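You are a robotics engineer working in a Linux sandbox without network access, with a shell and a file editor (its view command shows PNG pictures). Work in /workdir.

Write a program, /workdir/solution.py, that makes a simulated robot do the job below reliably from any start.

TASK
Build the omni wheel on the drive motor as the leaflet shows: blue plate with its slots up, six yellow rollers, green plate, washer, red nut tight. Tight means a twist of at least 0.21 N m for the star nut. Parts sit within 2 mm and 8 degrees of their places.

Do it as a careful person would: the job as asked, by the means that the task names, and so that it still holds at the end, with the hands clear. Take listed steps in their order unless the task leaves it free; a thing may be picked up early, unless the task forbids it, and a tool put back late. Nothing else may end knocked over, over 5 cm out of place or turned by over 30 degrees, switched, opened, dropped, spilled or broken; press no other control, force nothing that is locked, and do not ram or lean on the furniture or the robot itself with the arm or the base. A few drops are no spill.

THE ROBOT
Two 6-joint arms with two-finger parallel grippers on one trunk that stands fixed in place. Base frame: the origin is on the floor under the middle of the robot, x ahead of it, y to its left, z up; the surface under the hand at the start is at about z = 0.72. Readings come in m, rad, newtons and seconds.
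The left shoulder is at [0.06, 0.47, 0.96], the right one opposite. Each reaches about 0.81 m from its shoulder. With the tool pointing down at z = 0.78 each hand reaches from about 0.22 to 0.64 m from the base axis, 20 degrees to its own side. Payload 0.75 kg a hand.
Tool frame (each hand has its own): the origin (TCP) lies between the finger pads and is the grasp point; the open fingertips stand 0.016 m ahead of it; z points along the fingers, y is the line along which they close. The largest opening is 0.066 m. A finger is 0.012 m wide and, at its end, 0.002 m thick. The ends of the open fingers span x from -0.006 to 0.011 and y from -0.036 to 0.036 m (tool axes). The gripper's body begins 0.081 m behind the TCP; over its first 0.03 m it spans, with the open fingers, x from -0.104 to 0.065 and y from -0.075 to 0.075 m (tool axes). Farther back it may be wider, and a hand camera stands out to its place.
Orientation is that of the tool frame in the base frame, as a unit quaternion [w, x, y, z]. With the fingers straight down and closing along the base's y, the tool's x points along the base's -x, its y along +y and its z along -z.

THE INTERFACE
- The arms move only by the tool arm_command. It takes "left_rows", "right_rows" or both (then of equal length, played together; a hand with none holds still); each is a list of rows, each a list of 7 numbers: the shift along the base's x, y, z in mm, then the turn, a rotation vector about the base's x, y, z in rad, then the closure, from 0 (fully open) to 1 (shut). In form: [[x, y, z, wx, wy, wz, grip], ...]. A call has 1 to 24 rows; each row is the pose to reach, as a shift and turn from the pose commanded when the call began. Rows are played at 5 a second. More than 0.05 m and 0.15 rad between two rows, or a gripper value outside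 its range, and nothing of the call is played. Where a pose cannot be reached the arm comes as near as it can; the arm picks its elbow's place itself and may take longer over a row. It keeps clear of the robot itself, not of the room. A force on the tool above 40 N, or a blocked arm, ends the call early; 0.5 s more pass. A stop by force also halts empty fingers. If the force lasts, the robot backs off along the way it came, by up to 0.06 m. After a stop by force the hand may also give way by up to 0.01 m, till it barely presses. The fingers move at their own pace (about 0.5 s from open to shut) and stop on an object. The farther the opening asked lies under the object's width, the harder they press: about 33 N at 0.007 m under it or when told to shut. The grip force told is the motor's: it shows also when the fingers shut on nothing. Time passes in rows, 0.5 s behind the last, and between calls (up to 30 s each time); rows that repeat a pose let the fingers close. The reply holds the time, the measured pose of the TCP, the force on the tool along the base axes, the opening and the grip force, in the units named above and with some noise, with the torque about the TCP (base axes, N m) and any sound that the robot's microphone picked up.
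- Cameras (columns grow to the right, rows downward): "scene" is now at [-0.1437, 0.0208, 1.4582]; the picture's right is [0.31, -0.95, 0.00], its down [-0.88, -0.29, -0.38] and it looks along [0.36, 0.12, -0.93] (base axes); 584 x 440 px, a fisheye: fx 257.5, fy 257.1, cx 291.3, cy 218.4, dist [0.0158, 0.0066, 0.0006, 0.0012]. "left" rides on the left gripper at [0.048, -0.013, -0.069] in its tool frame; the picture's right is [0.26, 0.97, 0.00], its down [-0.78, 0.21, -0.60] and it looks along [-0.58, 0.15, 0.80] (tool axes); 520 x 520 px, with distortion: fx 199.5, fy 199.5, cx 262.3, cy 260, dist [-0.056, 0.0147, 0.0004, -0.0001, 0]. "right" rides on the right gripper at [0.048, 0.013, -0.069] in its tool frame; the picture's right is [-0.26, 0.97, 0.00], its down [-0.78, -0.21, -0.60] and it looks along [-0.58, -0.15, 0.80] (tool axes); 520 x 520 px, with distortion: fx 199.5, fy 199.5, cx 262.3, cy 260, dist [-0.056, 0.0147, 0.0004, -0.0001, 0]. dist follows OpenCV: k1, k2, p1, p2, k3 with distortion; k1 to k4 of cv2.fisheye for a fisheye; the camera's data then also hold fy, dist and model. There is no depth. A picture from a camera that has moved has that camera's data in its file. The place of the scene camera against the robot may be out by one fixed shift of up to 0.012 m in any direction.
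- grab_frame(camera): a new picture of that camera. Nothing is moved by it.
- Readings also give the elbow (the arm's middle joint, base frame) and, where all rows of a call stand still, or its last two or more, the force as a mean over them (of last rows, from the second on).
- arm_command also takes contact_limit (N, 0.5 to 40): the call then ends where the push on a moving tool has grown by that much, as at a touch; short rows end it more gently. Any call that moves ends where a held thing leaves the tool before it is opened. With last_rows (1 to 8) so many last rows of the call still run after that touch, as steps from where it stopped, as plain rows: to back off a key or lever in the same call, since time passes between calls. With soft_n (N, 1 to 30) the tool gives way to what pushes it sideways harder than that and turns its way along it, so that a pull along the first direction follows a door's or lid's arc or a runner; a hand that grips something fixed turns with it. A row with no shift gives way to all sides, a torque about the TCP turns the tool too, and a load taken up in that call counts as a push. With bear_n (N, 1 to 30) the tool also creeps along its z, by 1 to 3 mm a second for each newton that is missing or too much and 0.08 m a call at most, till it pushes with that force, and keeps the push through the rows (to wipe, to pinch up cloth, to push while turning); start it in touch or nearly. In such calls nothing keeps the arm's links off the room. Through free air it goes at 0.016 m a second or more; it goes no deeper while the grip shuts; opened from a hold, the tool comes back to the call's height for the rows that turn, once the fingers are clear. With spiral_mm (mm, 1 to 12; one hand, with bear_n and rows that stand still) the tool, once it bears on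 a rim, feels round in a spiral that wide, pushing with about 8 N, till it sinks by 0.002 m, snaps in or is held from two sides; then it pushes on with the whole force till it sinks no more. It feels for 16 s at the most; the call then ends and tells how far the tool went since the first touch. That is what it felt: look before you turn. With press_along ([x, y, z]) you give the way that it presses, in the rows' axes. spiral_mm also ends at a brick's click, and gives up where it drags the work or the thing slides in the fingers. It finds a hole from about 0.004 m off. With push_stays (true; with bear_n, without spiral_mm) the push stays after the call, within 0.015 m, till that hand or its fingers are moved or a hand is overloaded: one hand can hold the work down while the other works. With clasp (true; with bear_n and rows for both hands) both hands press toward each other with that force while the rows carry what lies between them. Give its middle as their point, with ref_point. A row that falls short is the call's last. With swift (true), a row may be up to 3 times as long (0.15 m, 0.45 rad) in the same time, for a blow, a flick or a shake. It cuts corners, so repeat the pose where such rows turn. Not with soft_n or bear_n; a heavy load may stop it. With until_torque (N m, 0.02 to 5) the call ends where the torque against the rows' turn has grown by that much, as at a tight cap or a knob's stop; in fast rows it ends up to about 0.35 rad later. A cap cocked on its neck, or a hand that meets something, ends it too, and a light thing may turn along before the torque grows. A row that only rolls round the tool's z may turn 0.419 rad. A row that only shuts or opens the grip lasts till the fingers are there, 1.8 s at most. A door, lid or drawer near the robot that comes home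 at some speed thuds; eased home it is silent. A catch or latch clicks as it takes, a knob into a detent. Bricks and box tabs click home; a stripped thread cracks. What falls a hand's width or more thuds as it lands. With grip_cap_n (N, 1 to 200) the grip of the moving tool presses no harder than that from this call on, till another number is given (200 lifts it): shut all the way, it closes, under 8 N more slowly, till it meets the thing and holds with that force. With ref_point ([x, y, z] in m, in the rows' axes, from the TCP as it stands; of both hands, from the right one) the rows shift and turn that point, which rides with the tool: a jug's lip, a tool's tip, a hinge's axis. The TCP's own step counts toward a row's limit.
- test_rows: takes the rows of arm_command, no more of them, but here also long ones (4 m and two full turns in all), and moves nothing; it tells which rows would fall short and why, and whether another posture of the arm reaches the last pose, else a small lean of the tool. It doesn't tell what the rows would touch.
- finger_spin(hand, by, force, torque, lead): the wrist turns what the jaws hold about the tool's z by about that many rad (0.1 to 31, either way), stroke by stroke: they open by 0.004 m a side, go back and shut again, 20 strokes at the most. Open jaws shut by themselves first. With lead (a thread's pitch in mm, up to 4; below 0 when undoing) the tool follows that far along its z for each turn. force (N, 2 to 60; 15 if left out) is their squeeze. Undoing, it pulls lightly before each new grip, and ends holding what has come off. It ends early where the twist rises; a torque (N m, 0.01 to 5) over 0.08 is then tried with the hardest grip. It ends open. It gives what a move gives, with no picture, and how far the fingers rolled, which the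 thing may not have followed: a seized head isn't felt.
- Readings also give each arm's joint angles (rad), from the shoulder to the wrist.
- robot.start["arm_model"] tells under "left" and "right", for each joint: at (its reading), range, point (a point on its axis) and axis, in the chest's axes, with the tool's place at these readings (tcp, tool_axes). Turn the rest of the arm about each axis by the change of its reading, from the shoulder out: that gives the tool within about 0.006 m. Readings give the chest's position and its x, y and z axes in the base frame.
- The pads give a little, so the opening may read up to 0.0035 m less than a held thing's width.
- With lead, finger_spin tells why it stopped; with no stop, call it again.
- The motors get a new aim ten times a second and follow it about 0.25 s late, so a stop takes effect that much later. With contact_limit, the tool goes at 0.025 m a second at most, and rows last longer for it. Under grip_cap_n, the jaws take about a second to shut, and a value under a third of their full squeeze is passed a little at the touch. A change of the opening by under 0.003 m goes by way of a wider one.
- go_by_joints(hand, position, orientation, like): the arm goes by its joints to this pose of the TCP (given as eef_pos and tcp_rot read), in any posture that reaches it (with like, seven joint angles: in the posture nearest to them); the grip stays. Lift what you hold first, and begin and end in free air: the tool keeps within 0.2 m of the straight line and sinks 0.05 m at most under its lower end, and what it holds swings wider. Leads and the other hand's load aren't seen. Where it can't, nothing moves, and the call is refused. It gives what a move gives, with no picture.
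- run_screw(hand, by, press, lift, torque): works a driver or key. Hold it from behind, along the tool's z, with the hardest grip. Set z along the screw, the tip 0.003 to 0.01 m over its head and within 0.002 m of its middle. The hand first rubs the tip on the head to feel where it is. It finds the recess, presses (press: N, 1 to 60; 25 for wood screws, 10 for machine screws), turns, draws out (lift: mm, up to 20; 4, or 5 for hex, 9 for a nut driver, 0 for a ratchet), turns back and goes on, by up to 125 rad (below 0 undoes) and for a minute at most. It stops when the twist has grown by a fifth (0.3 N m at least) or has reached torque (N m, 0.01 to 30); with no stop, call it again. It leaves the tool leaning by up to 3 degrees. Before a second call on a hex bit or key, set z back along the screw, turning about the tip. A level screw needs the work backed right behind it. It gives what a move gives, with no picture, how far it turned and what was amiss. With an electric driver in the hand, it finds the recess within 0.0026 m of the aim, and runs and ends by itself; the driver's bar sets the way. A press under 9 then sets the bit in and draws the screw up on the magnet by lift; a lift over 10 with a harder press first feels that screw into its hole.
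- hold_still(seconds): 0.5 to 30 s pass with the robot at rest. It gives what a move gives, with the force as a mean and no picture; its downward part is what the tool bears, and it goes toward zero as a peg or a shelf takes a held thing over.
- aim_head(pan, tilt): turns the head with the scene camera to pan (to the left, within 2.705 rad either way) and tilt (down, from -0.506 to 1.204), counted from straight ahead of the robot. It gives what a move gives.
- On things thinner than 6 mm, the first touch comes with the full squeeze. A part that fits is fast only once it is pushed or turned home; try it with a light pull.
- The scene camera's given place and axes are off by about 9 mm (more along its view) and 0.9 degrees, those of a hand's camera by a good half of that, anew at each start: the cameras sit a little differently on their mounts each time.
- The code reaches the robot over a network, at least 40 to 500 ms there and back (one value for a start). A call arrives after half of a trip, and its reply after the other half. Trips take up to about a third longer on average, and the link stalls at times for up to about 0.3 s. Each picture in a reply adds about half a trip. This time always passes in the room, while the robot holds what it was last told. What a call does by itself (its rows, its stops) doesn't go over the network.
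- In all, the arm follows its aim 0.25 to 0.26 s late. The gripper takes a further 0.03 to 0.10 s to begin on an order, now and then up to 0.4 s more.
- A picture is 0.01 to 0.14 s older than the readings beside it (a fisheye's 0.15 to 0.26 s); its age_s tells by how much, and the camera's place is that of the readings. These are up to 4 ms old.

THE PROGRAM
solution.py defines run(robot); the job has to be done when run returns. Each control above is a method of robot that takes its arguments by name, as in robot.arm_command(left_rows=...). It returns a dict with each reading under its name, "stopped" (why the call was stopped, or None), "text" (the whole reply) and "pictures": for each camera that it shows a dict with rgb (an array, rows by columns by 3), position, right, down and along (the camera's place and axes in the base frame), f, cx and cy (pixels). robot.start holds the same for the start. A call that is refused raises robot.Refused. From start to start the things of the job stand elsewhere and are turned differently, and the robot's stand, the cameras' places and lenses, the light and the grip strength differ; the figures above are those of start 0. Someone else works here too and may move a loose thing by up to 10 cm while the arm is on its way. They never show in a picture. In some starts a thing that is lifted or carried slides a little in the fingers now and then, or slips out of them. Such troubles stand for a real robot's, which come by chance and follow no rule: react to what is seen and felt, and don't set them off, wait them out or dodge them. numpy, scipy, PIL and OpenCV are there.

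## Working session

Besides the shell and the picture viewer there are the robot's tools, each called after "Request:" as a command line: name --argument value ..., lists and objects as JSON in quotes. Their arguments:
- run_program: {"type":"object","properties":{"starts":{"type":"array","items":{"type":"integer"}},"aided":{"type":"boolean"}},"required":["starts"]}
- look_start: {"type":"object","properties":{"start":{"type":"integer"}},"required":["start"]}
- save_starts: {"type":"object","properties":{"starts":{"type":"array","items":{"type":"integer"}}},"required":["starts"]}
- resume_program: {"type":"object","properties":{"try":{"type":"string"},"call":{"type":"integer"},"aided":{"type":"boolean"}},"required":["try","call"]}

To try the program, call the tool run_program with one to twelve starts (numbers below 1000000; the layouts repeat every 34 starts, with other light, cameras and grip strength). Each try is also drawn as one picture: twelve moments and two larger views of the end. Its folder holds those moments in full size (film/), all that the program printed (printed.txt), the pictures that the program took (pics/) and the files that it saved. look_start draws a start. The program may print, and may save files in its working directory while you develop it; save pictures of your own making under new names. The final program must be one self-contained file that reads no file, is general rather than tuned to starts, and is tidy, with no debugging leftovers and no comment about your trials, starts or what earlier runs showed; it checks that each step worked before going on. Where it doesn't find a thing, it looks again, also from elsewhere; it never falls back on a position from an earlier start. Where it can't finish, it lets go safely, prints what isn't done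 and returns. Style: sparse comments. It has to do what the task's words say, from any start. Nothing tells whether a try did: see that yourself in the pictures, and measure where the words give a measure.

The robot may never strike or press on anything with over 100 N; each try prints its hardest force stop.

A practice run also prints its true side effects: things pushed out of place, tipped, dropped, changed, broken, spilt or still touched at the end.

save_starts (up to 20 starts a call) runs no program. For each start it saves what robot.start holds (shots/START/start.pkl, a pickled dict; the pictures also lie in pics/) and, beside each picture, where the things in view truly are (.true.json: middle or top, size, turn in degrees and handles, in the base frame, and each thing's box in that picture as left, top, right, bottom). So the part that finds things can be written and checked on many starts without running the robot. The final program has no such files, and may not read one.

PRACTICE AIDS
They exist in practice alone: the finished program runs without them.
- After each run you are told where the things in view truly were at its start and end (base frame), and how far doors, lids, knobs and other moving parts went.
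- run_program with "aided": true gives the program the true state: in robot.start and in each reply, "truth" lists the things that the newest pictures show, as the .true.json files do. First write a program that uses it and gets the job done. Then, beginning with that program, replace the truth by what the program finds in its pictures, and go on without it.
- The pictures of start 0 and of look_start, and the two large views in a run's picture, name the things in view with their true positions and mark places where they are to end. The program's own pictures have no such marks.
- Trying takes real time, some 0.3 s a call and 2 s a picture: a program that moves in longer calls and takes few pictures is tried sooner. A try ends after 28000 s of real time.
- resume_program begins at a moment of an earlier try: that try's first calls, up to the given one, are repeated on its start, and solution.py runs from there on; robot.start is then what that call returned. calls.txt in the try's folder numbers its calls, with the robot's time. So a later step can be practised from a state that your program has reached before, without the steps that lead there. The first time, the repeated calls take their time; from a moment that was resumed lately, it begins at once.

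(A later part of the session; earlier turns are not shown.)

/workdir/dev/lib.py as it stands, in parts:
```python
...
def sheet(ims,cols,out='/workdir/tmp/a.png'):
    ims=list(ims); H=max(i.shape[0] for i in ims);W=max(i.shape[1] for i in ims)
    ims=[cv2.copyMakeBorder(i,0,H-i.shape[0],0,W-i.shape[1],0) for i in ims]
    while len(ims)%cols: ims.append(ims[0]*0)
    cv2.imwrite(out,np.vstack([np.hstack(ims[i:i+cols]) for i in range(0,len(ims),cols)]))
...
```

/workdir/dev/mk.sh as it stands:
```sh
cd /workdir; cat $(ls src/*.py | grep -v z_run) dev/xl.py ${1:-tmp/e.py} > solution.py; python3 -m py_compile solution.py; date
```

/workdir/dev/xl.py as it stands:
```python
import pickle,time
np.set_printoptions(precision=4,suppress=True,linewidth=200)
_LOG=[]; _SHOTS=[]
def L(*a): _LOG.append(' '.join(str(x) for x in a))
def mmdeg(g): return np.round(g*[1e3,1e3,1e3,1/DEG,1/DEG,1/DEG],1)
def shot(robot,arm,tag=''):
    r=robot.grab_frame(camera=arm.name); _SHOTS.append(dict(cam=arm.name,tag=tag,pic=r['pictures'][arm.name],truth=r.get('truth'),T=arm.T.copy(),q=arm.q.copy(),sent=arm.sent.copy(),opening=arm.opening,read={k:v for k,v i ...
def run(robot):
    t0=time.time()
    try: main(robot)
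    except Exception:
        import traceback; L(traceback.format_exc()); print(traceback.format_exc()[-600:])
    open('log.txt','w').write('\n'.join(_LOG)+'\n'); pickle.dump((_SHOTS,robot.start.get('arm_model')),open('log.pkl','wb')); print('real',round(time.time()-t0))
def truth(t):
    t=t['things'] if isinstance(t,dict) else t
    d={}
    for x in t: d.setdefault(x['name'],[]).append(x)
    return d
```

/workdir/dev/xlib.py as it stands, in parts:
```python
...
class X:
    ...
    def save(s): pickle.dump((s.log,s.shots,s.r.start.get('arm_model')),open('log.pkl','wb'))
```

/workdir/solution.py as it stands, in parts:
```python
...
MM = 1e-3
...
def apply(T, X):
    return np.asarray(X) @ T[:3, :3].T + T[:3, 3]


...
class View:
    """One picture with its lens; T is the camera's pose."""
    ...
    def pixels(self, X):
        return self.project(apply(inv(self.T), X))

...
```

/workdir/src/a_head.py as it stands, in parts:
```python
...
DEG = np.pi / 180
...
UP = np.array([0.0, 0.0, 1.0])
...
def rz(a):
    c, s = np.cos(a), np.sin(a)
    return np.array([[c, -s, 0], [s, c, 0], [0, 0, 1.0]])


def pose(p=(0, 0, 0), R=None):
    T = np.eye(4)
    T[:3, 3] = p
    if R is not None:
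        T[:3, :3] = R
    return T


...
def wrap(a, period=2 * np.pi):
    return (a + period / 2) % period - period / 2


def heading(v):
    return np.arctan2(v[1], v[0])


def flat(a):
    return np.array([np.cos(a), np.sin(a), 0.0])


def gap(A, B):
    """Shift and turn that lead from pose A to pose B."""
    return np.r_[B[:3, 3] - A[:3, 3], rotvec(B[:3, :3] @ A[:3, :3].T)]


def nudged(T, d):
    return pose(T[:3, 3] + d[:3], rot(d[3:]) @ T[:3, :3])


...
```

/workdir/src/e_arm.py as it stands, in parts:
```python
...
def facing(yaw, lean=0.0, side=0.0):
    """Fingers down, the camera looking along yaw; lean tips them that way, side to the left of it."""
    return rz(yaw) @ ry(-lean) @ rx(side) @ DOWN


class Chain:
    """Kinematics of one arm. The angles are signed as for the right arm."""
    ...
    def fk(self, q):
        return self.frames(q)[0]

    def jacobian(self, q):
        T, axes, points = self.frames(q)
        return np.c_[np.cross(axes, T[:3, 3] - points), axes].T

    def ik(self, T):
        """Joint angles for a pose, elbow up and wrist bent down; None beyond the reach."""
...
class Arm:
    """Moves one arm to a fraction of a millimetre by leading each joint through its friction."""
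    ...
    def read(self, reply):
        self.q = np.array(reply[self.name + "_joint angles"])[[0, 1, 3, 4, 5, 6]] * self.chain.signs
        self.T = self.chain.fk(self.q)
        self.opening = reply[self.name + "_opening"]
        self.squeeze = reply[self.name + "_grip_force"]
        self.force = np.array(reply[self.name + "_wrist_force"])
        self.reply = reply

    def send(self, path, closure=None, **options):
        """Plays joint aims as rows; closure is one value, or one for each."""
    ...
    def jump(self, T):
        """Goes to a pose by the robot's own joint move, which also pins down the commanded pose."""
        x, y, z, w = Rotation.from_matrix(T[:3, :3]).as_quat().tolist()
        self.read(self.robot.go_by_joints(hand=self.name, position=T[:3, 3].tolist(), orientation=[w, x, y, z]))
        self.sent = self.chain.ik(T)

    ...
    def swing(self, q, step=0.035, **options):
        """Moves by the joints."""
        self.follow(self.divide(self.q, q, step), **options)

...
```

```bash
cd /workdir && cat > tmp/t.py <<'E'
exec(open('dev/lib.py').read())
np.set_printoptions(precision=1)
for s in(7,28,20):
    D=np.load(f'runs/008_start{s}/D.npy'); sh,model=pickle.load(open(f'runs/008_start{s}/log.pkl','rb')); ch=Chain(model['right'],np.array([0,0,0.96]))
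    D=D[:20]; T0=ch.fk(D[0,2:8]); M0=ch.fk(D[0,8:14])
    print(s,D[0,8:14]*1e3)
    for d in D: print((d[8:14]-D[0,8:14])*1e3, '  cmd',gap(T0,ch.fk(d[2:8]))*1e3,' got',gap(M0,ch.fk(d[8:14]))*1e3)
E
python3 tmp/t.py | sed 's/  */ /g'
```

```text
7 [ 869. 182. 1902. 5. 763. 21.]
[0. 0. 0. 0. 0. 0.] cmd [0. 0. 0. 0. 0. 0.] got [0. 0. 0. 0. 0. 0.]
[ 0. 0. -1. 0. 0. 0.] cmd [-0.6 0.5 -0.5 -0.2 2.6 -0.6] got [ 0.2 0.3 0.3 0.8 -0.6 0. ]
[ 0. 1. -1. 0. -2. 3.] cmd [-1.1 1.1 -0.7 -0.4 4.4 -0.8] got [ 0.4 0.5 0. 2.1 -0.6 -2.9]
[ 4. 3. -1. 12. -6. 5.] cmd [-1.6 1.7 -1. -0.6 6.5 -1.3] got [-1.7 3.2 -0.6 10.7 6.5 -6.7]
[ 4. 5. -3. 12. -4. 5.] cmd [-2. 2.2 -1.1 -0.3 8.3 -2.4] got [-1.6 3.3 -1. 9.2 7.8 -6.7]
[ 4. 5. -3. 12. -4. 5.] cmd [-2.5 2.9 -1.4 -0.2 10.2 -2.8] got [-1.6 3.3 -1. 9.2 7.8 -6.7]
[ 4. 6. -5. 16. -4. 5.] cmd [-3. 3.6 -1.4 0.2 12.3 -3.7] got [-1.6 4.2 -0.7 12.2 9.9 -8.7]
[ 5. 6. -5. 16. -4. 5.] cmd [-3.4 4. -1.7 -0.1 14.2 -4.7] got [-2. 4.4 -0.7 12.2 9.9 -7.7]
[ 5. 6. -5. 18. -2. 5.] cmd [-3.9 4.6 -1.7 0.2 16.1 -5.4] got [-2.4 4.3 -0.9 11.7 12.5 -8.7]
[ 7. 10. -7. 18. -2. 5.] cmd [-4.3 5.2 -2. 0.5 18.2 -6.5] got [-2.8 5.2 -2. 10.2 13.8 -6.7]
[11. 12. -7. 18. 0. 21.] cmd [-4.7 5.8 -2. 0.9 20.3 -7.4] got [ -4.5 6. -2.9 9.9 20. -18. ]
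[12. 12. -8. 19. 5. 21.] cmd [-5.1 6.3 -2.1 1.1 22.2 -8. ] got [ -5.3 5.9 -2.9 7.4 23.2 -17.4]
[ 12. 12. -10. 19. 5. 21.] cmd [-5.5 7. -2.2 1.6 24.3 -8.9] got [ -4.9 6.4 -2.3 9. 22. -17.4]
[ 18. 15. -15. 19. 10. 24.] cmd [ -7.3 8.9 -2.8 0.9 30. -10. ] got [ -6.6 8.5 -2.3 7.1 24.6 -14.2]
[ 19. 24. -22. 30. 21. 24.] cmd [-9.2 10.8 -3.8 -0.7 36.5 -9.8] got [ -8.3 9.6 -4.5 3.1 40.3 -18.4]
[ 30. 26. -26. 28. 21. 30.] cmd [-10.7 13. -3.8 0.2 40.8 -9.8] got [-11. 13.3 -4.1 4.4 39.1 -12.2]
[ 33. 29. -31. 28. 26. 33.] cmd [-12.4 14.8 -4.2 0.1 45.5 -10.2] got [-11.8 14.6 -4.1 2.5 41.7 -12. ]
[ 33. 36. -38. 35. 36. 38.] cmd [-13.8 16.1 -5.1 -0.6 52.7 -12.8] got [-12.5 15.3 -5.5 -0.6 53.9 -20. ]
[ 37. 38. -40. 42. 35. 40.] cmd [-15.6 18.2 -5.7 -1.1 58.4 -12.6] got [-14.2 17.5 -5.6 4.2 58.5 -21.3]
[ 46. 41. -41. 42. 36. 49.] cmd [-17.6 20.1 -6.3 -1.4 63.7 -13.1] got [-17.4 19.9 -6.7 3. 62.4 -21. ]
28 [ 867. 180. 1904. 19. 756. 21.]
[0. 0. 0. 0. 0. 0.] cmd [0. 0. 0. 0. 0. 0.] got [0. 0. 0. 0. 0. 0.]
[ 0. 3. 0. 11. -2. 5.] cmd [-0.6 0.6 -0.5 -0.2 2.6 -0.6] got [ -1. 1.2 -1.1 6.3 9.1 -10.2]
[ 0. 3. -3. 12. 3. 5.] cmd [-1.2 1.2 -0.6 -0.4 4.5 -0.7] got [ -1.1 1.3 -0.5 5.4 11.1 -10.6]
[ 2. 5. -3. 12. 3. 5.] cmd [-1.6 1.7 -1. -0.6 6.5 -1.3] got [-1.8 1.8 -1.3 3.8 12.4 -8.6]
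[ 2. 8. -7. 12. 3. 5.] cmd [-2. 2.2 -1.1 -0.3 8.3 -2.3] got [-1. 2.7 -1.4 4.6 11.8 -8.6]
[ 6. 8. -7. 12. 5. 9.] cmd [-2.5 2.9 -1.4 -0.3 10.3 -2.7] got [-2.6 3.5 -1.5 3.8 14. -8.4]
[ 6. 10. -9. 12. 5. 9.] cmd [-3.1 3.6 -1.4 0.1 12.4 -3.6] got [-2.3 3.9 -1.7 3.8 14. -8.4]
[ 6. 10. -9. 12. 5. 9.] cmd [-3.4 4. -1.7 -0.1 14.4 -4.6] got [-2.3 3.9 -1.7 3.8 14. -8.4]
[ 9. 10. -9. 12. 5. 14.] cmd [-3.9 4.7 -1.7 0.2 16.2 -5.2] got [ -3.3 4.8 -1.7 4.6 15.2 -10.2]
[ 9. 14. -14. 25. 14. 12.] cmd [-4.3 5.2 -2. 0.5 18.4 -6.3] got [ -4.8 5.8 -2.3 5.5 28.7 -14.4]
[ 9. 14. -14. 25. 14. 12.] cmd [-4.7 5.8 -2. 0.8 20.5 -7.2] got [ -4.8 5.8 -2.3 5.5 28.7 -14.4]
[ 9. 15. -17. 25. 15. 12.] cmd [-5.2 6.4 -2. 1. 22.5 -7.8] got [ -4.3 6.4 -1.9 6.3 28.1 -14.3]
[ 11. 17. -21. 25. 21. 14.] cmd [-5.6 7. -2.2 1.5 24.5 -8.6] got [ -5. 7. -1.8 3.6 31.2 -14.1]
[ 20. 21. -23. 25. 22. 23.] cmd [-7.4 8.9 -2.8 0.9 30.3 -9.6] got [ -7.9 9.7 -2.9 2.6 35.2 -13.7]
[ 25. 24. -24. 25. 24. 28.] cmd [-9.2 10.8 -3.8 -0.7 36.8 -9.4] got [ -9.7 10.9 -4. 0.3 38.9 -13.4]
[ 27. 29. -31. 33. 33. 30.] cmd [-10.8 13. -3.7 0.2 41.2 -9.3] got [-11.1 12.4 -4.5 -0.4 49.3 -16.9]
[ 32. 33. -35. 33. 35. 31.] cmd [-12.4 14.8 -4.1 0.1 46. -9.7] got [-12.4 14.3 -5. -1.9 50.9 -12.8]
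[ 34. 40. -42. 39. 43. 40.] cmd [-13.9 16.2 -5. -0.7 53.3 -12.2] got [-13.5 15.8 -6.3 -3.4 62.2 -22.1]
[ 42. 42. -43. 39. 43. 51.] cmd [-15.7 18.3 -5.6 -1.1 59. -11.9] got [-16.2 18.1 -6.8 -2.8 65.3 -24.7]
[ 44. 43. -43. 44. 40. 51.] cmd [-17.7 20.2 -6.2 -1.5 64.4 -12.4] got [-17.1 19.4 -7.1 1.4 67.5 -25.2]
20 [ 869. 182. 1906. 26. 754. 23.]
[0. 0. 0. 0. 0. 0.] cmd [0. 0. 0. 0. 0. 0.] got [0. 0. 0. 0. 0. 0.]
[ 0. 1. -4. 2. 3. 0.] cmd [-0.6 0.6 -0.5 -0.2 2.6 -0.6] got [ 0.3 0.7 0.7 1.1 1.4 -0.9]
[ 0. 3. -4. 4. 5. 0.] cmd [-1.2 1.2 -0.6 -0.5 4.5 -0.7] got [-0.3 0.6 -0.3 -0.8 5.3 -1.9]
[ 0. 5. -5. 4. 5. 1.] cmd [-1.6 1.7 -1. -0.6 6.5 -1.3] got [-0.1 0.7 -0.8 -1.4 6.2 -2.8]
[ 4. 5. -5. 4. 5. 3.] cmd [-2. 2.2 -1.1 -0.3 8.3 -2.3] got [-1.5 1.8 -0.8 -1. 6.6 -0.7]
[ 4. 6. -11. 5. 10. 3.] cmd [-2.5 2.9 -1.3 -0.3 10.3 -2.7] got [-0.9 2.7 0.3 -0.4 7.4 -1.1]
[ 5. 8. -11. 5. 10. 7.] cmd [-3.1 3.6 -1.4 0.1 12.4 -3.6] got [-1.3 2.9 -0.5 -1.3 9.6 -3.9]
[ 5. 12. -14. 7. 12. 7.] cmd [-3.4 4. -1.7 -0.1 14.4 -4.6] got [-1.3 3.4 -1.4 -2.4 12.9 -4.8]
[ 7. 12. -14. 7. 14. 10.] cmd [-3.9 4.7 -1.7 0.2 16.2 -5.2] got [-2.2 3.7 -1.5 -3.4 14.9 -5.7]
[ 7. 12. -16. 18. 12. 10.] cmd [-4.3 5.2 -2. 0.5 18.4 -6.3] got [ -2.7 5.5 -0.7 5.8 19.7 -11.1]
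[ 7. 13. -16. 19. 16. 10.] cmd [-4.7 5.8 -2. 0.8 20.5 -7.2] got [ -3.3 5. -1.4 2.5 23.6 -11.4]
[ 7. 13. -18. 19. 17. 10.] cmd [-5.2 6.4 -2. 1. 22.5 -7.7] got [ -3. 5.3 -0.8 3.3 23. -11.4]
[ 11. 13. -18. 19. 17. 14.] cmd [-5.6 7. -2.2 1.5 24.5 -8.6] got [ -4.4 6.4 -0.8 3.9 23.9 -11.2]
[ 14. 15. -18. 19. 17. 17.] cmd [-7.4 8.9 -2.8 0.9 30.3 -9.6] got [ -5.5 7.2 -1.7 2.8 25.9 -11.1]
[ 18. 20. -23. 28. 24. 21.] cmd [-9.2 10.8 -3.8 -0.7 36.8 -9.4] got [ -7.8 9.1 -2.6 3.1 37.5 -15.1]
[ 25. 22. -28. 28. 28. 28.] cmd [-10.8 13. -3.7 0.2 41.2 -9.3] got [ -9.7 11.7 -2.1 3.4 39.9 -14.6]
[ 28. 27. -32. 28. 31. 31.] cmd [-12.4 14.8 -4.1 0.1 46. -9.6] got [-10.4 12.9 -3.2 0.7 43.1 -14.4]
[ 33. 33. -38. 28. 40. 40.] cmd [-13.9 16.2 -5. -0.7 53.3 -12.2] got [-12.3 14.2 -4.4 -5. 50.9 -17.8]
[ 40. 38. -40. 35. 38. 47.] cmd [-15.7 18.3 -5.6 -1.2 59. -11.9] got [-15. 17.3 -5.8 -1.1 58. -21. ]
[ 44. 43. -49. 40. 47. 45.] cmd [-17.8 20.2 -6.2 -1.6 64.4 -12.3] got [-16.4 19.6 -5.6 -2.6 64.2 -17. ]
```

```bash
cd /workdir && cat > tmp/t.py <<'E'
exec(open('dev/lib.py').read())
np.set_printoptions(precision=2)
data=[]
for s in(5,7,28,20):
    D=np.load(f'runs/008_start{s}/D.npy'); sh,model=pickle.load(open(f'runs/008_start{s}/log.pkl','rb')); ch=Chain(model['right'],np.array([0,0,0.96]))
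    D=D[(D[:,0]>=0)&(D[:,0]<3)][1:]; e=D[:,8:14]-D[:,2:8]; e-=e.mean(0)
    data.append((D[:,2:8],D[:,2:8]+e))
F=lambda Q:np.array([ch.fk(q) for q in Q])
data=[(a,b,F(a),F(b)) for a,b in data]
reps={'q':lambda Q,T:Q,'pos':lambda Q,T:T[:,:3,3],'mat':lambda Q,T:T[:,:3,:3].reshape(-1,9),'wrist':lambda Q,T:T[:,:3,3]-0.2*T[:,:3,2]}
for i,G in enumerate(Rotation.create_group('O').as_matrix()):
    R=lambda T,G=G:Rotation.from_matrix(T[:,:3,:3]@G)
    reps[f'quat{i}']=lambda Q,T,R=R:R(T).as_quat(canonical=True); reps[f'rv{i}']=lambda Q,T,R=R:R(T).as_rotvec()
    reps[f'xyz{i}']=lambda Q,T,R=R:R(T).as_euler('xyz'); reps[f'XYZ{i}']=lambda Q,T,R=R:R(T).as_euler('XYZ')
f=np.linspace(20,1200,1500); out=[]
for n,r in reps.items():
    P=0
    for a,b,A,B in data:
        c=r(a,A); d=wrap(r(b,B)-c); d=(d-d.mean(0))/d.std(0)
        P=P+np.abs((d[None]*np.exp(2j*np.pi*f[:,None,None]*c[None])).mean(1))**2*2/4
    out.append((P.max(0).mean(),n,P.max(0),1e3/f[P.argmax(0)]))
out.sort(key=lambda o:-o[0])
for o in out[:8]+[o for o in out if o[1] in('q','pos','mat')]: print(*o[1:])
E
python3 tmp/t.py 2>&1 | tail -12
```

```text
pos [0.19 0.2  0.31] [ 1.63 29.96 11.2 ]
rv10 [0.2  0.26 0.22] [ 3.37 24.24 33.08]
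rv6 [0.17 0.29 0.22] [ 1.16 13.9   3.38]
rv4 [0.23 0.2  0.19] [40.45  1.05  3.04]
quat4 [0.26 0.16 0.19 0.22] [ 6.67  7.54  1.31 17.31]
quat10 [0.16 0.26 0.22 0.19] [ 7.54  6.67 17.31  1.31]
quat7 [0.19 0.22 0.26 0.16] [ 1.31 17.31  6.67  7.54]
quat9 [0.22 0.19 0.16 0.26] [17.31  1.31  7.54  6.67]
pos [0.19 0.2  0.31] [ 1.63 29.96 11.2 ]
mat [0.17 0.19 0.15 0.18 0.19 0.24 0.17 0.18 0.25] [ 1.1   0.96  5.4  14.53 16.63  3.8   1.07  1.06 20.03]
q [0.21 0.17 0.18 0.18 0.21 0.17] [1.31 0.99 1.53 1.27 1.45 4.15]
```

```bash
cd /workdir && cat > tmp/t.py <<'E'
exec(open('dev/lib.py').read())
np.set_printoptions(precision=2)
E=[];Q=[];m=[]
for s in(5,7,28,20):
    D=np.load(f'runs/008_start{s}/D.npy'); sh,model=pickle.load(open(f'runs/008_start{s}/log.pkl','rb')); ch=Chain(model['right'],np.array([0,0,0.96]))
    D=D[(D[:,0]>=0)&(D[:,0]<3)][1:]; e=D[:,8:14]-D[:,2:8]; e-=e.mean(0); E.append(e); Q.append(D[:,2:8]); m.append(D[:,0])
E=np.vstack(E)*1e3;Q=np.vstack(Q);m=np.hstack(m)
for sel in(m<1,m>=1):
    print(E[sel].std(0)); print(np.corrcoef(E[sel].T))
C=np.array([ch.jacobian(q)@e for q,e in zip(Q,E)]); print(C.std(0)); print(np.corrcoef(C.T))
from scipy.stats import kurtosis,skew
print(kurtosis(E),skew(E)); print(kurtosis(C),skew(C))
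Ct=np.array([np.r_[ch.fk(q)[:3,:3].T@c[:3],ch.fk(q)[:3,:3].T@c[3:]] for q,c in zip(Q,C)]); print(Ct.std(0),kurtosis(Ct))
for z in (-0.2,-0.15,-0.1,-0.05,-0.02,0,0.02,0.05): print(z,(Ct[:,:3]+np.cross(Ct[:,3:],[0,0,z])).std(0))
ims=[]
for i,j in((0,3),(3,5),(0,5),(1,2),(2,4),(1,4)):
    im=np.full((300,300,3),255,np.uint8)
    for e,k in zip(E,m): cv2.circle(im,(int(150+e[i]*15),int(150-e[j]*15)),2,[(255,0,0),(0,150,0),(0,0,255)][int(k)],-1)
    cv2.putText(im,f'{i} {j}',(4,16),0,0.5,(0,0,0),1); ims.append(im)
sheet(ims,6)
E
python3 tmp/t.py
```

```text
[1.31 1.18 1.85 3.27 2.63 3.02]
[[ 1.    0.27  0.02 -0.43  0.08  0.63]
 [ 0.27  1.   -0.59 -0.19  0.46  0.15]
 [ 0.02 -0.59  1.    0.06 -0.75  0.1 ]
 [-0.43 -0.19  0.06  1.   -0.12 -0.45]
 [ 0.08  0.46 -0.75 -0.12  1.    0.18]
 [ 0.63  0.15  0.1  -0.45  0.18  1.  ]]
[1.63 1.98 2.65 2.73 3.06 3.67]
[[ 1.    0.07 -0.11 -0.54  0.07  0.55]
 [ 0.07  1.   -0.82 -0.04  0.59  0.02]
 [-0.11 -0.82  1.    0.1  -0.81 -0.1 ]
 [-0.54 -0.04  0.1   1.   -0.06 -0.44]
 [ 0.07  0.59 -0.81 -0.06  1.    0.19]
 [ 0.55  0.02 -0.1  -0.44  0.19  1.  ]]
[0.56 0.52 0.55 2.47 2.38 2.77]
[[ 1.   -0.21  0.2   0.12 -0.35  0.11]
 [-0.21  1.    0.23  0.26  0.03  0.08]
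 [ 0.2   0.23  1.    0.48 -0.23 -0.06]
 [ 0.12  0.26  0.48  1.   -0.07 -0.2 ]
 [-0.35  0.03 -0.23 -0.07  1.   -0.51]
 [ 0.11  0.08 -0.06 -0.2  -0.51  1.  ]]
[-0.65 -0.   -0.33 -0.54 -0.03  0.46] [ 0.09  0.16 -0.07 -0.04  0.28  0.16]
[-0.76 -0.25 -0.4  -0.31  0.32  0.21] [-0.2   0.3  -0.14 -0.02  0.32  0.11]
[0.54 0.6  0.49 1.99 2.47 3.07] [-0.63 -0.36 -0.26 -0.52  0.82 -0.06]
-0.2 [0.53 0.62 0.49]
-0.15 [0.49 0.59 0.49]
-0.1 [0.47 0.58 0.49]
-0.05 [0.49 0.58 0.49]
-0.02 [0.52 0.59 0.49]
0 [0.54 0.6  0.49]
0.02 [0.56 0.61 0.49]
0.05 [0.61 0.63 0.49]
```

```bash
cd /workdir && cp tmp/e.py dev/exp008.py && cat > tmp/e.py <<'E'
def main(robot):
    a=Arm(robot,'right'); B=Arm(robot,'left'); rng=np.random.default_rng(1); ch=a.chain
    which=int(np.argmin([abs(truth(robot.start['truth'])['wheel leaflet'][0]['centre'][1]-y) for y in(0.308,0.255,0.155)]))
    for x in (a,B):
        x.jump(x.chain.fk(x.q+[0,-0.15,0.12,0,0.03,0])); x.swing(x.chain.ik(pose([0.27,x.chain.shoulder[1],1.0],facing(0))),step=0.03)
    P=np.array([0.35,-0.15,0.92]); az=heading(P-ch.shoulder); a.swing(ch.ik(pose(P,facing(az,0.35))),step=0.03); q0=a.sent.copy(); D=[]
    def rec(mode,q,n=3): a.send([q]*n); D.append(np.r_[mode,a.reply['clock'],q,a.q])
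    def joint(mode,j,steps):
        e=np.eye(6)[j]; x=a.sent+0.03*e; rec(-1,x)
        for s in steps: x=x+s*e; rec(mode,x)
    def cart(mode,d,pre,steps):
        T=nudged(ch.fk(a.sent),d*pre); rec(-1,ch.ik(T))
        for s in steps: T=nudged(T,d*s); rec(mode,ch.ik(T))
    z=np.zeros(3)
    if which==0: joint(0,5,[1e-3]*30); joint(1,0,[0.7e-3]*30); joint(2,2,rng.uniform(1e-3,8e-3,20))
    if which==1: cart(3,np.r_[flat(az+np.pi/2),z],0.015,[3e-4]*30); cart(4,np.r_[flat(az),z],0.015,rng.uniform(1e-3,4e-3,20)); cart(5,np.r_[-UP,z],0.015,[4e-4]*30)
    if which==2: cart(6,np.r_[z,flat(az+np.pi/2)],0.05,[1.5e-3]*30); joint(7,3,[1.2e-3]*30); joint(8,4,[1e-3]*25)
    np.save('D.npy',np.array(D))
E
sh dev/mk.sh; python3 dev/fake.py 5 7 13
```

```text
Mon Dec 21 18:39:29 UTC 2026
real 0

sim 110.00000000000017 pics 0
real 0

sim 110.60000000000016 pics 0
real 0

sim 116.60000000000018 pics 0
```

Request:
run_program --starts '[5,7,13]' --aided true

```text
start 5: the program ran to its end; ended at 122 s after 88 calls; force stops 0; side effects: none; picture: runs/009_start5/film.png
truly, at the start (base frame, m): slotted plate middle [0.426, -0.153, 0.742], turned -101.0 degrees; wheel roller middle [0.419, -0.011, 0.73], turned -112.0 degrees; wheel roller middle [0.352, 0.008, 0.73], turned 110.0 degrees; wheel roller middle [0.382, 0.328, 0.73], turned -121.0 degrees; wheel roller middle [0.321, 0.193, 0.73], turned 63.0 degrees; wheel roller middle [0.353, 0.069, 0.73], turned -79.0 degrees; wheel roller middle [0.405, 0.044, 0.73], turned 77.0 degrees; cover plate middle [0.597, -0.193, 0.728], turned 73.0 degrees; thick washer middle [0.395, -0.232, 0.741], turned -111.0 degrees; star nut middle [0.602, -0.02, 0.732], turned -172.0 degrees; roller holder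 middle [0.405, 0.2, 0.726], turned -90.0 degrees; plate holder middle [0.415, -0.18, 0.731], turned -111.0 degrees; wheel leaflet middle [0.591, 0.308, 0.853], turned -89.0 degrees
truly, at the end (base frame, m): slotted plate middle [0.426, -0.153, 0.742], turned -101.0 degrees; wheel roller middle [0.419, -0.011, 0.73], turned -112.0 degrees; wheel roller middle [0.352, 0.008, 0.73], turned 110.0 degrees; wheel roller middle [0.382, 0.328, 0.73], turned -121.0 degrees; wheel roller middle [0.321, 0.193, 0.73], turned 63.0 degrees; wheel roller middle [0.353, 0.069, 0.73], turned -79.0 degrees; wheel roller middle [0.405, 0.044, 0.73], turned 77.0 degrees; cover plate middle [0.597, -0.193, 0.728], turned 73.0 degrees; thick washer middle [0.395, -0.232, 0.741], turned -111.0 degrees; star nut middle [0.602, -0.02, 0.732], turned -172.0 degrees; plate holder middle [0.415, -0.18, 0.731], turned -111.0 degrees; wheel leaflet middle [0.591, 0.308, 0.853], turned -89.0 degrees; roller holder middle [0.405, 0.2, 0.726], turned -90.0 degrees
real 90

start 7: the program ran to its end; ended at 123 s after 88 calls; force stops 0; side effects: none; picture: runs/009_start7/film.png
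truly, at the start (base frame, m): slotted plate middle [0.35, -0.165, 0.742], turned -85.0 degrees; wheel roller middle [0.313, 0.287, 0.73], turned 0.0 degrees; wheel roller middle [0.361, 0.325, 0.73], turned -92.0 degrees; wheel roller middle [0.585, -0.022, 0.73], turned 13.0 degrees; wheel roller middle [0.291, 0.04, 0.73], turned 99.0 degrees; wheel roller middle [0.532, -0.148, 0.73], turned -66.0 degrees; cover plate middle [0.501, -0.385, 0.728], turned 63.0 degrees; thick washer middle [0.343, -0.249, 0.741], turned -95.0 degrees; star nut middle [0.311, -0.338, 0.732], turned -5.0 degrees; roller holder middle [0.355, 0.15, 0.726], turned -90.0 degrees; plate holder middle [0.347, -0.194, 0.731], turned -95.0 degrees; wheel leaflet middle [0.541, 0.255, 0.853], turned -90.0 degrees
truly, at the end (base frame, m): slotted plate middle [0.35, -0.165, 0.742], turned -85.0 degrees; wheel roller middle [0.313, 0.287, 0.73], turned 0.0 degrees; wheel roller middle [0.361, 0.325, 0.73], turned -92.0 degrees; wheel roller middle [0.585, -0.022, 0.73], turned 13.0 degrees; wheel roller middle [0.291, 0.04, 0.73], turned 99.0 degrees; wheel roller middle [0.57, -0.074, 0.73], turned 137.0 degrees; wheel roller middle [0.532, -0.148, 0.73], turned -66.0 degrees; cover plate middle [0.501, -0.385, 0.728], turned 63.0 degrees; thick washer middle [0.343, -0.249, 0.741], turned -95.0 degrees; star nut middle [0.311, -0.338, 0.732], turned -5.0 degrees; plate holder middle [0.347, -0.194, 0.731], turned -95.0 degrees; roller holder middle [0.355, 0.15, 0.726], turned -90.0 degrees; wheel leaflet middle [0.541, 0.255, 0.853], turned -90.0 degrees
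real 89

start 13: the program ran to its end; ended at 133 s after 93 calls; force stops 0; side effects: none; picture: runs/009_start13/film.png
truly, at the start (base frame, m): slotted plate middle [0.415, -0.254, 0.742], turned -77.0 degrees; wheel roller middle [0.402, 0.214, 0.73], turned 147.0 degrees; wheel roller middle [0.438, 0.162, 0.73], turned -179.0 degrees; wheel roller middle [0.51, -0.213, 0.731], turned 5.0 degrees; wheel roller middle [0.4, -0.098, 0.73], turned 108.0 degrees; wheel roller middle [0.619, -0.159, 0.73], turned -177.0 degrees; wheel roller middle [0.318, -0.26, 0.73], turned 133.0 degrees; cover plate middle [0.533, -0.33, 0.728], turned -2.0 degrees; thick washer middle [0.419, -0.339, 0.741], turned -87.0 degrees; star nut middle [0.386, -0.415, 0.732], turned -101.0 degrees; roller holder middle [0.405, 0.05, 0.726], turned -90.0 degrees; plate holder middle [0.417, -0.284, 0.731], turned -87.0 degrees; wheel leaflet middle [0.591, 0.155, 0.853], turned -90.0 degrees
truly, at the end (base frame, m): slotted plate middle [0.415, -0.254, 0.742], turned -77.0 degrees; wheel roller middle [0.402, 0.214, 0.73], turned 147.0 degrees; wheel roller middle [0.438, 0.162, 0.73], turned -179.0 degrees; wheel roller middle [0.51, -0.213, 0.731], turned 5.0 degrees; wheel roller middle [0.4, -0.098, 0.73], turned 108.0 degrees; wheel roller middle [0.619, -0.159, 0.73], turned -177.0 degrees; wheel roller middle [0.318, -0.26, 0.73], turned 133.0 degrees; cover plate middle [0.533, -0.33, 0.728], turned -2.0 degrees; thick washer middle [0.419, -0.339, 0.741], turned -87.0 degrees; star nut middle [0.386, -0.415, 0.732], turned -101.0 degrees; plate holder middle [0.417, -0.284, 0.731], turned -87.0 degrees; roller holder middle [0.405, 0.05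, 0.726], turned -90.0 degrees; folded orange t-shirt middle [0.25, 0.763, 0.772], turned -90.0 degrees; folded orange t-shirt middle [0.25, 0.758, 0.751], turned -89.0 degrees; folded orange t-shirt middle [0.25, 0.763, 0.73], turned -91.0 degrees; wheel leaflet middle [0.591, 0.155, 0.853], turned -90.0 degrees
real 94
```

```bash
cd /workdir && cat > tmp/t.py <<'E'
import numpy as np
for s in(5,7,13):
    D=np.load(f'runs/009_start{s}/D.npy')
    for m in np.unique(D[D[:,0]>=0,0]):
        i=np.flatnonzero(D[:,0]==m); d=(D[i]-D[i[0]-1])*1e3; print('mode',m,'e0',((D[i[0]-1,2:8]-D[i[0]-1,8:14])*1e3).round())
        for j in range(6):
            print(' j',j,'cmd %.1f:'%d[-1,2+j],' '.join('%d'%round(x) for x in (d[:,8+j]-(d[:,2+j] if m in(2,4) else 0))))
E
python3 tmp/t.py
```

```text
mode 0.0 e0 [ -3. -17. -12.   5.  -7.   1.]
 j 0 cmd 0.0: 0 0 0 0 0 0 0 0 0 0 0 0 0 0 0 0 0 0 0 -2 -2 -2 -2 -2 -2 -2 -2 -2 -2 -2
 j 1 cmd 0.0: 0 0 0 0 0 0 0 0 0 0 0 -1 -1 -1 -1 -1 -1 -1 -1 -1 -1 -1 -1 -1 -1 -1 -1 -1 -1 -1
 j 2 cmd 0.0: 0 -2 -2 -2 -2 -3 -3 -3 -5 -5 -5 -5 -5 -5 -5 -5 -5 -5 -5 -3 -3 -3 -3 -3 -3 -3 -3 -3 -5 -5
 j 3 cmd 0.0: 0 0 0 0 3 3 2 2 2 2 2 3 3 3 2 2 2 2 8 8 8 8 8 8 8 8 8 3 3 3
 j 4 cmd 0.0: 0 0 0 0 1 1 1 1 1 1 1 -2 -4 -4 -4 -4 -4 -4 -7 -7 -7 -4 -2 -2 0 0 0 -4 -4 -4
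 j 5 cmd 30.0: 0 0 0 0 2 2 5 5 5 5 5 7 7 9 9 9 10 10 10 10 10 10 10 10 10 12 12 30 30 30
mode 1.0 e0 [ -1. -16.  -7.   3.  -1.  -4.]
 j 0 cmd 21.0: 0 0 0 0 0 0 1 1 1 1 1 1 1 5 5 5 5 5 5 8 8 8 10 10 10 10 10 12 12 14
 j 1 cmd 0.0: 0 0 0 0 0 0 0 0 0 0 0 0 0 0 0 0 0 0 0 0 0 0 0 0 -2 -2 0 0 0 0
 j 2 cmd 0.0: 0 0 0 2 2 2 2 2 0 0 0 0 0 0 0 0 0 0 2 2 2 2 2 2 2 2 2 0 0 0
 j 3 cmd 0.0: 0 0 0 0 0 0 0 3 3 3 3 3 3 3 3 3 3 3 3 3 3 3 3 1 1 5 5 5 5 5
 j 4 cmd 0.0: 0 0 0 0 0 0 0 4 7 7 7 7 7 7 7 -1 -1 -3 -3 -3 -3 -3 -3 -3 -3 0 0 0 0 2
 j 5 cmd 0.0: 0 0 0 0 0 0 0 -5 -5 -5 -5 -5 -5 -5 -5 -5 -5 -5 -5 -5 -5 -5 -5 -5 -5 -9 -9 -9 -9 -9
mode 2.0 e0 [  5. -16.   0.   3.  -3.   5.]
 j 0 cmd 0.0: 0 2 2 2 2 2 2 2 2 4 4 4 4 4 4 4 4 4 4 4
 j 1 cmd 0.0: 0 0 0 0 0 0 0 0 0 0 0 0 0 0 0 0 0 0 0 -2
 j 2 cmd 84.9: 3 -2 -2 0 1 4 0 3 2 1 2 -2 1 -3 -1 -3 -5 0 5 5
 j 3 cmd 0.0: 0 3 3 3 3 -2 1 1 0 0 3 -2 -2 3 0 5 1 1 -4 -4
 j 4 cmd 0.0: -5 -2 -2 -7 -7 -7 -5 -7 -7 -7 -2 -2 -5 -3 -5 0 2 -5 -3 -7
 j 5 cmd 0.0: 2 5 5 4 4 7 7 7 7 7 -2 0 0 0 0 0 0 0 2 2
mode 3.0 e0 [  3. -15. -14.  -4.  -4.   9.]
 j 0 cmd 24.6: 0 0 0 0 0 2 2 2 5 5 5 9 9 9 10 10 10 12 12 14 14 16 16 16 16 17 17 19 21 21
 j 1 cmd 1.4: 0 0 0 0 0 0 0 -2 -2 -2 -2 -2 -2 -2 -2 -2 -2 -2 -2 -2 -2 -2 -2 -2 -2 -2 -2 -2 -2 -2
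 j 2 cmd -1.9: 0 0 -2 -2 -2 -2 -2 -4 -4 -4 -4 -4 -4 -4 -6 -6 -6 -6 -6 -6 -6 -6 -6 -6 -6 -6 -6 -6 -7 -7
 j 3 cmd -12.7: 0 0 -2 -2 -2 -2 -2 -2 -4 -4 -4 -6 -6 -6 -7 -7 -7 -7 -9 -9 -9 -11 -11 -11 -11 -11 -11 -13 -13 -13
 j 4 cmd 1.1: 0 0 0 0 0 0 0 0 0 0 0 0 0 0 0 0 0 0 0 0 0 0 0 0 0 0 0 0 0 0
 j 5 cmd 32.6: 0 2 4 4 4 6 6 6 9 9 9 13 14 14 16 16 16 20 20 21 21 23 23 23 25 27 27 30 30 30
mode 4.0 e0 [  4.  -2. -21.  -2.   0.   9.]
 j 0 cmd -6.9: 0 1 1 2 2 2 3 3 4 2 2 3 3 3 4 4 4 4 5 5
 j 1 cmd 141.7: 4 4 3 5 4 4 4 5 6 5 4 6 3 4 5 5 4 5 2 5
 j 2 cmd -210.6: -5 -3 -4 -7 -6 -5 -6 -8 -8 -6 -3 -8 -6 -4 -6 -6 -6 -4 -4 -4
 j 3 cmd 5.4: 0 -1 -1 -1 -2 -2 -2 -3 -1 -1 -1 -2 -2 -2 -2 -1 -1 -1 -1 -1
 j 4 cmd 68.6: 2 0 0 4 2 1 3 3 3 2 1 1 2 1 3 2 3 1 2 1
 j 5 cmd -11.7: 1 2 2 3 4 4 5 6 6 6 7 8 8 9 9 9 9 10 10 11
mode 5.0 e0 [-0. -7. -3. -2. -4. -0.]
 j 0 cmd 0.0: 0 0 0 0 0 0 0 -2 -2 -2 -2 -2 -2 -2 -2 -2 -2 -2 -2 -2 -2 -2 -2 -2 -2 -2 -2 -2 -2 -2
 j 1 cmd 17.5: 0 2 4 4 4 5 5 5 5 7 7 9 9 11 11 11 11 12 12 12 12 16 16 16 16 18 18 19 19 19
 j 2 cmd 16.8: 0 0 0 2 2 2 2 3 3 3 3 5 5 5 7 7 7 8 10 10 10 12 12 12 12 14 14 14 14 15
 j 3 cmd -1.0: 0 0 0 0 0 0 0 0 0 0 0 0 0 0 0 0 0 0 0 0 0 0 0 0 0 0 0 0 0 0
 j 4 cmd -34.3: 0 0 -1 -3 -3 -7 -7 -7 -7 -10 -10 -12 -12 -15 -15 -15 -17 -21 -22 -22 -24 -26 -26 -26 -28 -28 -29 -31 -33 -33
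 j 5 cmd 1.4: 0 0 0 0 0 0 0 0 0 0 0 0 0 0 0 0 0 0 0 0 0 0 -2 -2 -2 -2 -2 -2 -2 -2
mode 6.0 e0 [ -3.  -4. -20.   3.   1.  -1.]
 j 0 cmd 0.0: 0 0 0 0 0 0 0 0 0 0 0 -2 -2 -2 -2 -2 -2 -2 -2 -2 -2 -2 -2 -2 -2 -2 -2 -2 -2 -2
 j 1 cmd 21.8: 2 5 5 5 5 5 5 7 7 7 7 11 11 12 12 14 14 14 16 18 18 18 18 19 19 23 23 23 25 25
 j 2 cmd -39.9: -1 -7 -8 -8 -10 -10 -10 -14 -15 -15 -17 -19 -21 -22 -24 -26 -28 -28 -29 -31 -31 -31 -33 -33 -33 -43 -43 -45 -45 -45
 j 3 cmd -0.1: 0 3 3 3 3 3 3 3 3 3 6 6 6 1 1 5 5 5 5 8 8 3 3 3 3 3 3 5 5 5
 j 4 cmd 63.1: 0 7 8 8 8 8 8 17 19 19 24 24 24 29 29 36 36 36 36 42 42 43 43 43 43 62 62 62 62 62
 j 5 cmd 0.0: 2 0 0 0 0 0 0 -2 -2 -2 -2 -3 -3 -3 -3 -3 -3 -3 -3 -5 -5 -5 -5 -5 -5 -5 -5 -5 -5 -5
mode 7.0 e0 [ -1.  -7. -13.  -5.   0.   2.]
 j 0 cmd 0.0: 0 0 -1 -1 -1 -1 -1 -1 -1 -1 -1 -1 -1 -1 -1 -1 -1 -1 -1 -1 -1 -1 -1 -1 -1 -1 -1 -1 -1 -1
 j 1 cmd 0.0: 0 0 0 1 1 1 1 1 1 1 1 1 1 3 3 3 3 3 3 3 3 5 5 5 5 5 5 5 5 5
 j 2 cmd 0.0: 0 0 0 -1 -1 -1 -1 -1 -1 -1 -3 -3 -3 -3 -5 -5 -5 -5 -5 -5 -5 -7 -7 -7 -7 -7 -7 -7 -7 -7
 j 3 cmd 36.0: 0 0 0 0 0 0 0 0 0 10 10 10 10 10 10 10 10 10 10 10 23 23 23 23 23 23 26 33 33 33
 j 4 cmd 0.0: 0 0 0 0 0 0 0 0 0 4 4 4 4 4 4 4 4 4 4 5 4 4 4 4 4 4 7 4 4 4
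 j 5 cmd 0.0: 0 0 0 0 0 0 0 0 0 0 0 0 0 0 0 0 0 0 0 0 0 0 0 0 0 0 -2 -2 -2 -2
mode 8.0 e0 [  0. -12.  -6.  -0.   0.   4.]
 j 0 cmd 0.0: -2 -2 -2 -2 -2 -2 -2 -2 -2 -2 -2 -2 -2 -2 -2 -2 -2 -2 -2 -2 -2 -2 -2 -4 -4
 j 1 cmd 0.0: 0 0 0 0 1 1 1 1 1 1 1 1 1 1 1 1 1 1 1 1 1 1 1 3 3
 j 2 cmd 0.0: 0 0 0 0 0 0 0 0 0 -1 -1 -1 -1 -1 -1 -1 -1 -1 -1 -1 -1 -3 -3 -3 -3
 j 3 cmd 0.0: 0 0 2 2 2 2 2 2 2 2 2 2 2 2 4 4 4 4 4 6 6 6 6 6 6
 j 4 cmd 25.0: 2 2 2 2 2 2 16 16 16 16 16 16 16 16 21 21 21 21 21 24 24 24 24 26 26
 j 5 cmd 0.0: -2 -2 -2 -2 -2 -2 -2 -2 -2 -2 -2 -2 -2 -2 -2 -2 -2 -2 -2 -2 -2 -2 -2 -2 -2
```

```bash
cd /workdir && cat > tmp/t.py <<'E'
exec(open('dev/lib.py').read())
np.set_printoptions(precision=2)
data=[]
for s in(5,7,28,20):
    D=np.load(f'runs/008_start{s}/D.npy'); sh,model=pickle.load(open(f'runs/008_start{s}/log.pkl','rb')); ch=Chain(model['right'],np.array([0,0,0.96]))
    D=D[(D[:,0]>=0)&(D[:,0]<3)][1:]; e=D[:,8:14]-D[:,2:8]; e-=e.mean(0)
    F=lambda Q:np.array([ch.fk(q)[:3,:3] for q in Q])
    data.append((F(D[:,2:8]),F(D[:,2:8]+e)))
    print(s,[(round(x[0]*1e3),round(x[1]*1e3),round(x[2]*1e3)) for x in Rotation.from_matrix(data[-1][1]@data[-1][0].transpose(0,2,1)).as_rotvec()[11:]])
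# generic plane-wave search: residual vs exp(i k.theta), theta = local coordinates
f=np.linspace(30,260,230); out=[]
for psi in np.arange(0,90,6)*DEG:
  for i,G in enumerate(Rotation.create_group('O').as_matrix()):
    for n in('quat','rv'):
        r=lambda T:(lambda R:R.as_quat(canonical=True) if n=='quat' else R.as_rotvec())(Rotation.from_matrix(rz(psi)@T@G))
        P=0
        for A,B in data:
            c=r(A); d=wrap(r(B)-c); d=(d-d.mean(0))/d.std(0)
            P=P+np.abs((d[None]*np.exp(2j*np.pi*f[:,None,None]*c[None])).mean(1))**2*2/4
        k=P.mean(1).argmax(); out.append((P[k].mean(),n,i,round(psi/DEG),P[k],1e3/f[k]))
out.sort(key=lambda o:-o[0])
for o in out[:6]: print(*o[1:])
E
python3 tmp/t.py 2>&1 | tail -12
```

```text
5 [(0, -2, 1), (-1, -4, 2), (0, 1, -2), (-3, 0, -1), (2, 3, 0), (-2, 2, 2), (3, 3, -1), (1, 2, -1), (0, -1, 1), (-2, -3, 3), (-1, 4, 0), (-1, 0, 0), (-1, -1, 3), (0, 2, -2), (0, -3, 2), (-1, -2, 3), (1, -1, 0), (-2, -3, 5), (0, 3, -2), (1, -1, 1), (1, 2, 1), (3, -1, -1), (-1, -3, 1), (2, 1, -2)]
7 [(0, -4, 0), (-2, 6, -4), (-2, 0, 2), (-4, -2, 3), (-6, 3, -2), (-1, 2, -4), (-1, 1, -3), (-4, -2, 1), (-5, 7, -3), (2, 4, -3), (0, 0, 1), (-1, -2, 0), (0, 3, -1), (2, 0, 0), (-1, -2, 5), (1, -1, 3), (3, -2, 2), (0, 1, -3), (-2, 1, 2), (-2, -1, 6), (2, -4, 4), (-1, -1, 6), (-4, -1, 0), (-1, -1, 1)]
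28 [(-1, 0, 2), (-1, -3, 3), (-3, 4, -1), (-4, 0, 4), (-5, 5, -3), (-4, 2, -6), (1, -1, -6), (1, 7, -8), (0, 2, 0), (-1, -1, 3), (-3, 2, -3), (-3, -2, -4), (-1, 0, -1), (-4, -3, 7), (-1, 1, 3), (2, 0, -2), (3, 0, -3), (3, -2, 1), (-2, -3, 5), (-3, 2, 0), (-1, 1, -1), (2, -1, 5), (1, -3, 4), (5, 0, 1)]
20 [(2, -4, 1), (4, 1, -3), (4, -1, -3), (1, -2, -2), (-4, -1, -3), (1, 0, -6), (0, 1, -2), (-2, -2, -2), (-1, 2, -1), (0, -2, 0), (-3, 1, 3), (1, 3, -2), (2, -1, 2), (-3, 1, 8), (-1, -1, -1), (0, -1, -3), (1, -2, 2), (-5, 2, 5), (2, 2, -1), (-2, 1, 0), (0, 2, 3), (-3, 2, -1), (3, -1, -2), (-1, 2, -2)]
rv 16 78 [0.24 0.2  0.17] 21.70616113744076
rv 6 48 [0.21 0.24 0.15] 21.2430426716141
rv 16 84 [0.25 0.19 0.14] 21.70616113744076
rv 20 0 [0.22 0.18 0.18] 22.189922480620158
rv 6 54 [0.2  0.21 0.13] 20.373665480427047
rv 20 6 [0.2  0.16 0.18] 23.225152129817445
```

```bash
cd /workdir && cat > tmp/t.py <<'E'
exec(open('dev/lib.py').read())
import warnings; warnings.simplefilter('ignore')
np.set_printoptions(precision=2)
data=[]
for s in(5,7,28,20):
    D=np.load(f'runs/008_start{s}/D.npy'); sh,model=pickle.load(open(f'runs/008_start{s}/log.pkl','rb')); ch=Chain(model['right'],np.array([0,0,0.96]))
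    D=D[(D[:,0]>=0)&(D[:,0]<3)][1:]; e=D[:,8:14]-D[:,2:8]; e-=e.mean(0)
    F=lambda Q:np.array([ch.fk(q)[:3,:3] for q in Q])
    data.append((F(D[:,2:8]),F(D[:,2:8]+e)))
# plane-wave search in local turn coordinates, any direction
R0=data[0][0][15]; out=[]
g=np.arange(-220,221,5.); K=np.stack(np.meshgrid(g,np.arange(0,221,2.5),g,indexing='ij'),-1).reshape(-1,3); K=K[np.linalg.norm(K,axis=1)>35]
P=0
for A,B in data:
    A,B=A[:25],B[:25]
    c=Rotation.from_matrix(A@R0.T).as_rotvec(); d=Rotation.from_matrix(B@A.transpose(0,2,1)).as_rotvec(); d-=d.mean(0)
    Z=np.exp(2j*np.pi*(K@c.T).astype(np.float32))@d/len(d); P=P+(np.abs(Z)**2).sum(1)*2/(d**2).sum(1).mean()/4
for i in np.argsort(-P)[:12]: print(K[i],P[i].round(3))
print(np.percentile(P,[50,99,99.99]))
E
python3 tmp/t.py 2>&1 | tail -14
```

```text
[ 70.   5. -40.] 0.285
[ 65.    2.5 -55. ] 0.285
[-50.   0.  65.] 0.285
[ 50.   0. -65.] 0.285
[ 55.    2.5 -50. ] 0.285
[ 65.   5. -40.] 0.284
[ 70.    2.5 -55. ] 0.284
[ 55.   0. -65.] 0.284
[-55.   0.  65.] 0.284
[ 50.    2.5 -50. ] 0.284
[ 75.   5. -40.] 0.284
[ 60.    2.5 -55. ] 0.283
[0.08 0.2  0.28]
```

```bash
cd /workdir
cat > tmp/t.py <<'E'
exec(open('dev/lib.py').read())
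tag=sys.argv[1]; r=float(sys.argv[2]); ims=[]
for s in map(int,sys.argv[3].split(',')):
    sh,_=pickle.load(open(f'runs/008_start{s}/log.pkl','rb')); T=truth(sh[0]['truth']); l=T['wheel leaflet'][0]; S=pose([*l['centre'][:2],0.72],rz((l['yaw']+90)*DEG))
    for i,o in enumerate(sh):
        if o['tag']!=tag: continue
        v=View(o['pic'])
        P=[apply(S,[-0.085,-0.287,0.08])] if tag=='motor' else [np.array(t['centre']) for t in T[tag]]
        p=min(P,key=lambda p:np.linalg.norm(p-v.T[:3,3])); uv=v.pixels(p[None])[0]; R=r*MM*200/np.linalg.norm(p-v.T[:3,3])
        k=200/R; M=np.array([[-k,0,200+k*uv[0]],[0,-k,200+k*uv[1]]]); im=cv2.warpAffine(v.rgb.astype(np.uint8)[:,:,::-1].copy(),M,(400,400),flags=cv2.INTER_CUBIC)
        cv2.putText(im,f'{s} {i} {o["cam"]}',(4,16),0,0.5,(0,255,255),1); ims.append(im)
sheet(ims[:int(sys.argv[4])],int(sys.argv[5]))
E
cp tmp/t.py dev/close.py; python3 dev/close.py motor 75 5,7 24 5 && python3 - <<'E'
import cv2
im=cv2.imread('/workdir/tmp/a.png'); cv2.imwrite('/workdir/tmp/a.png',im[:1600])
E
```

```text
(no output)
```

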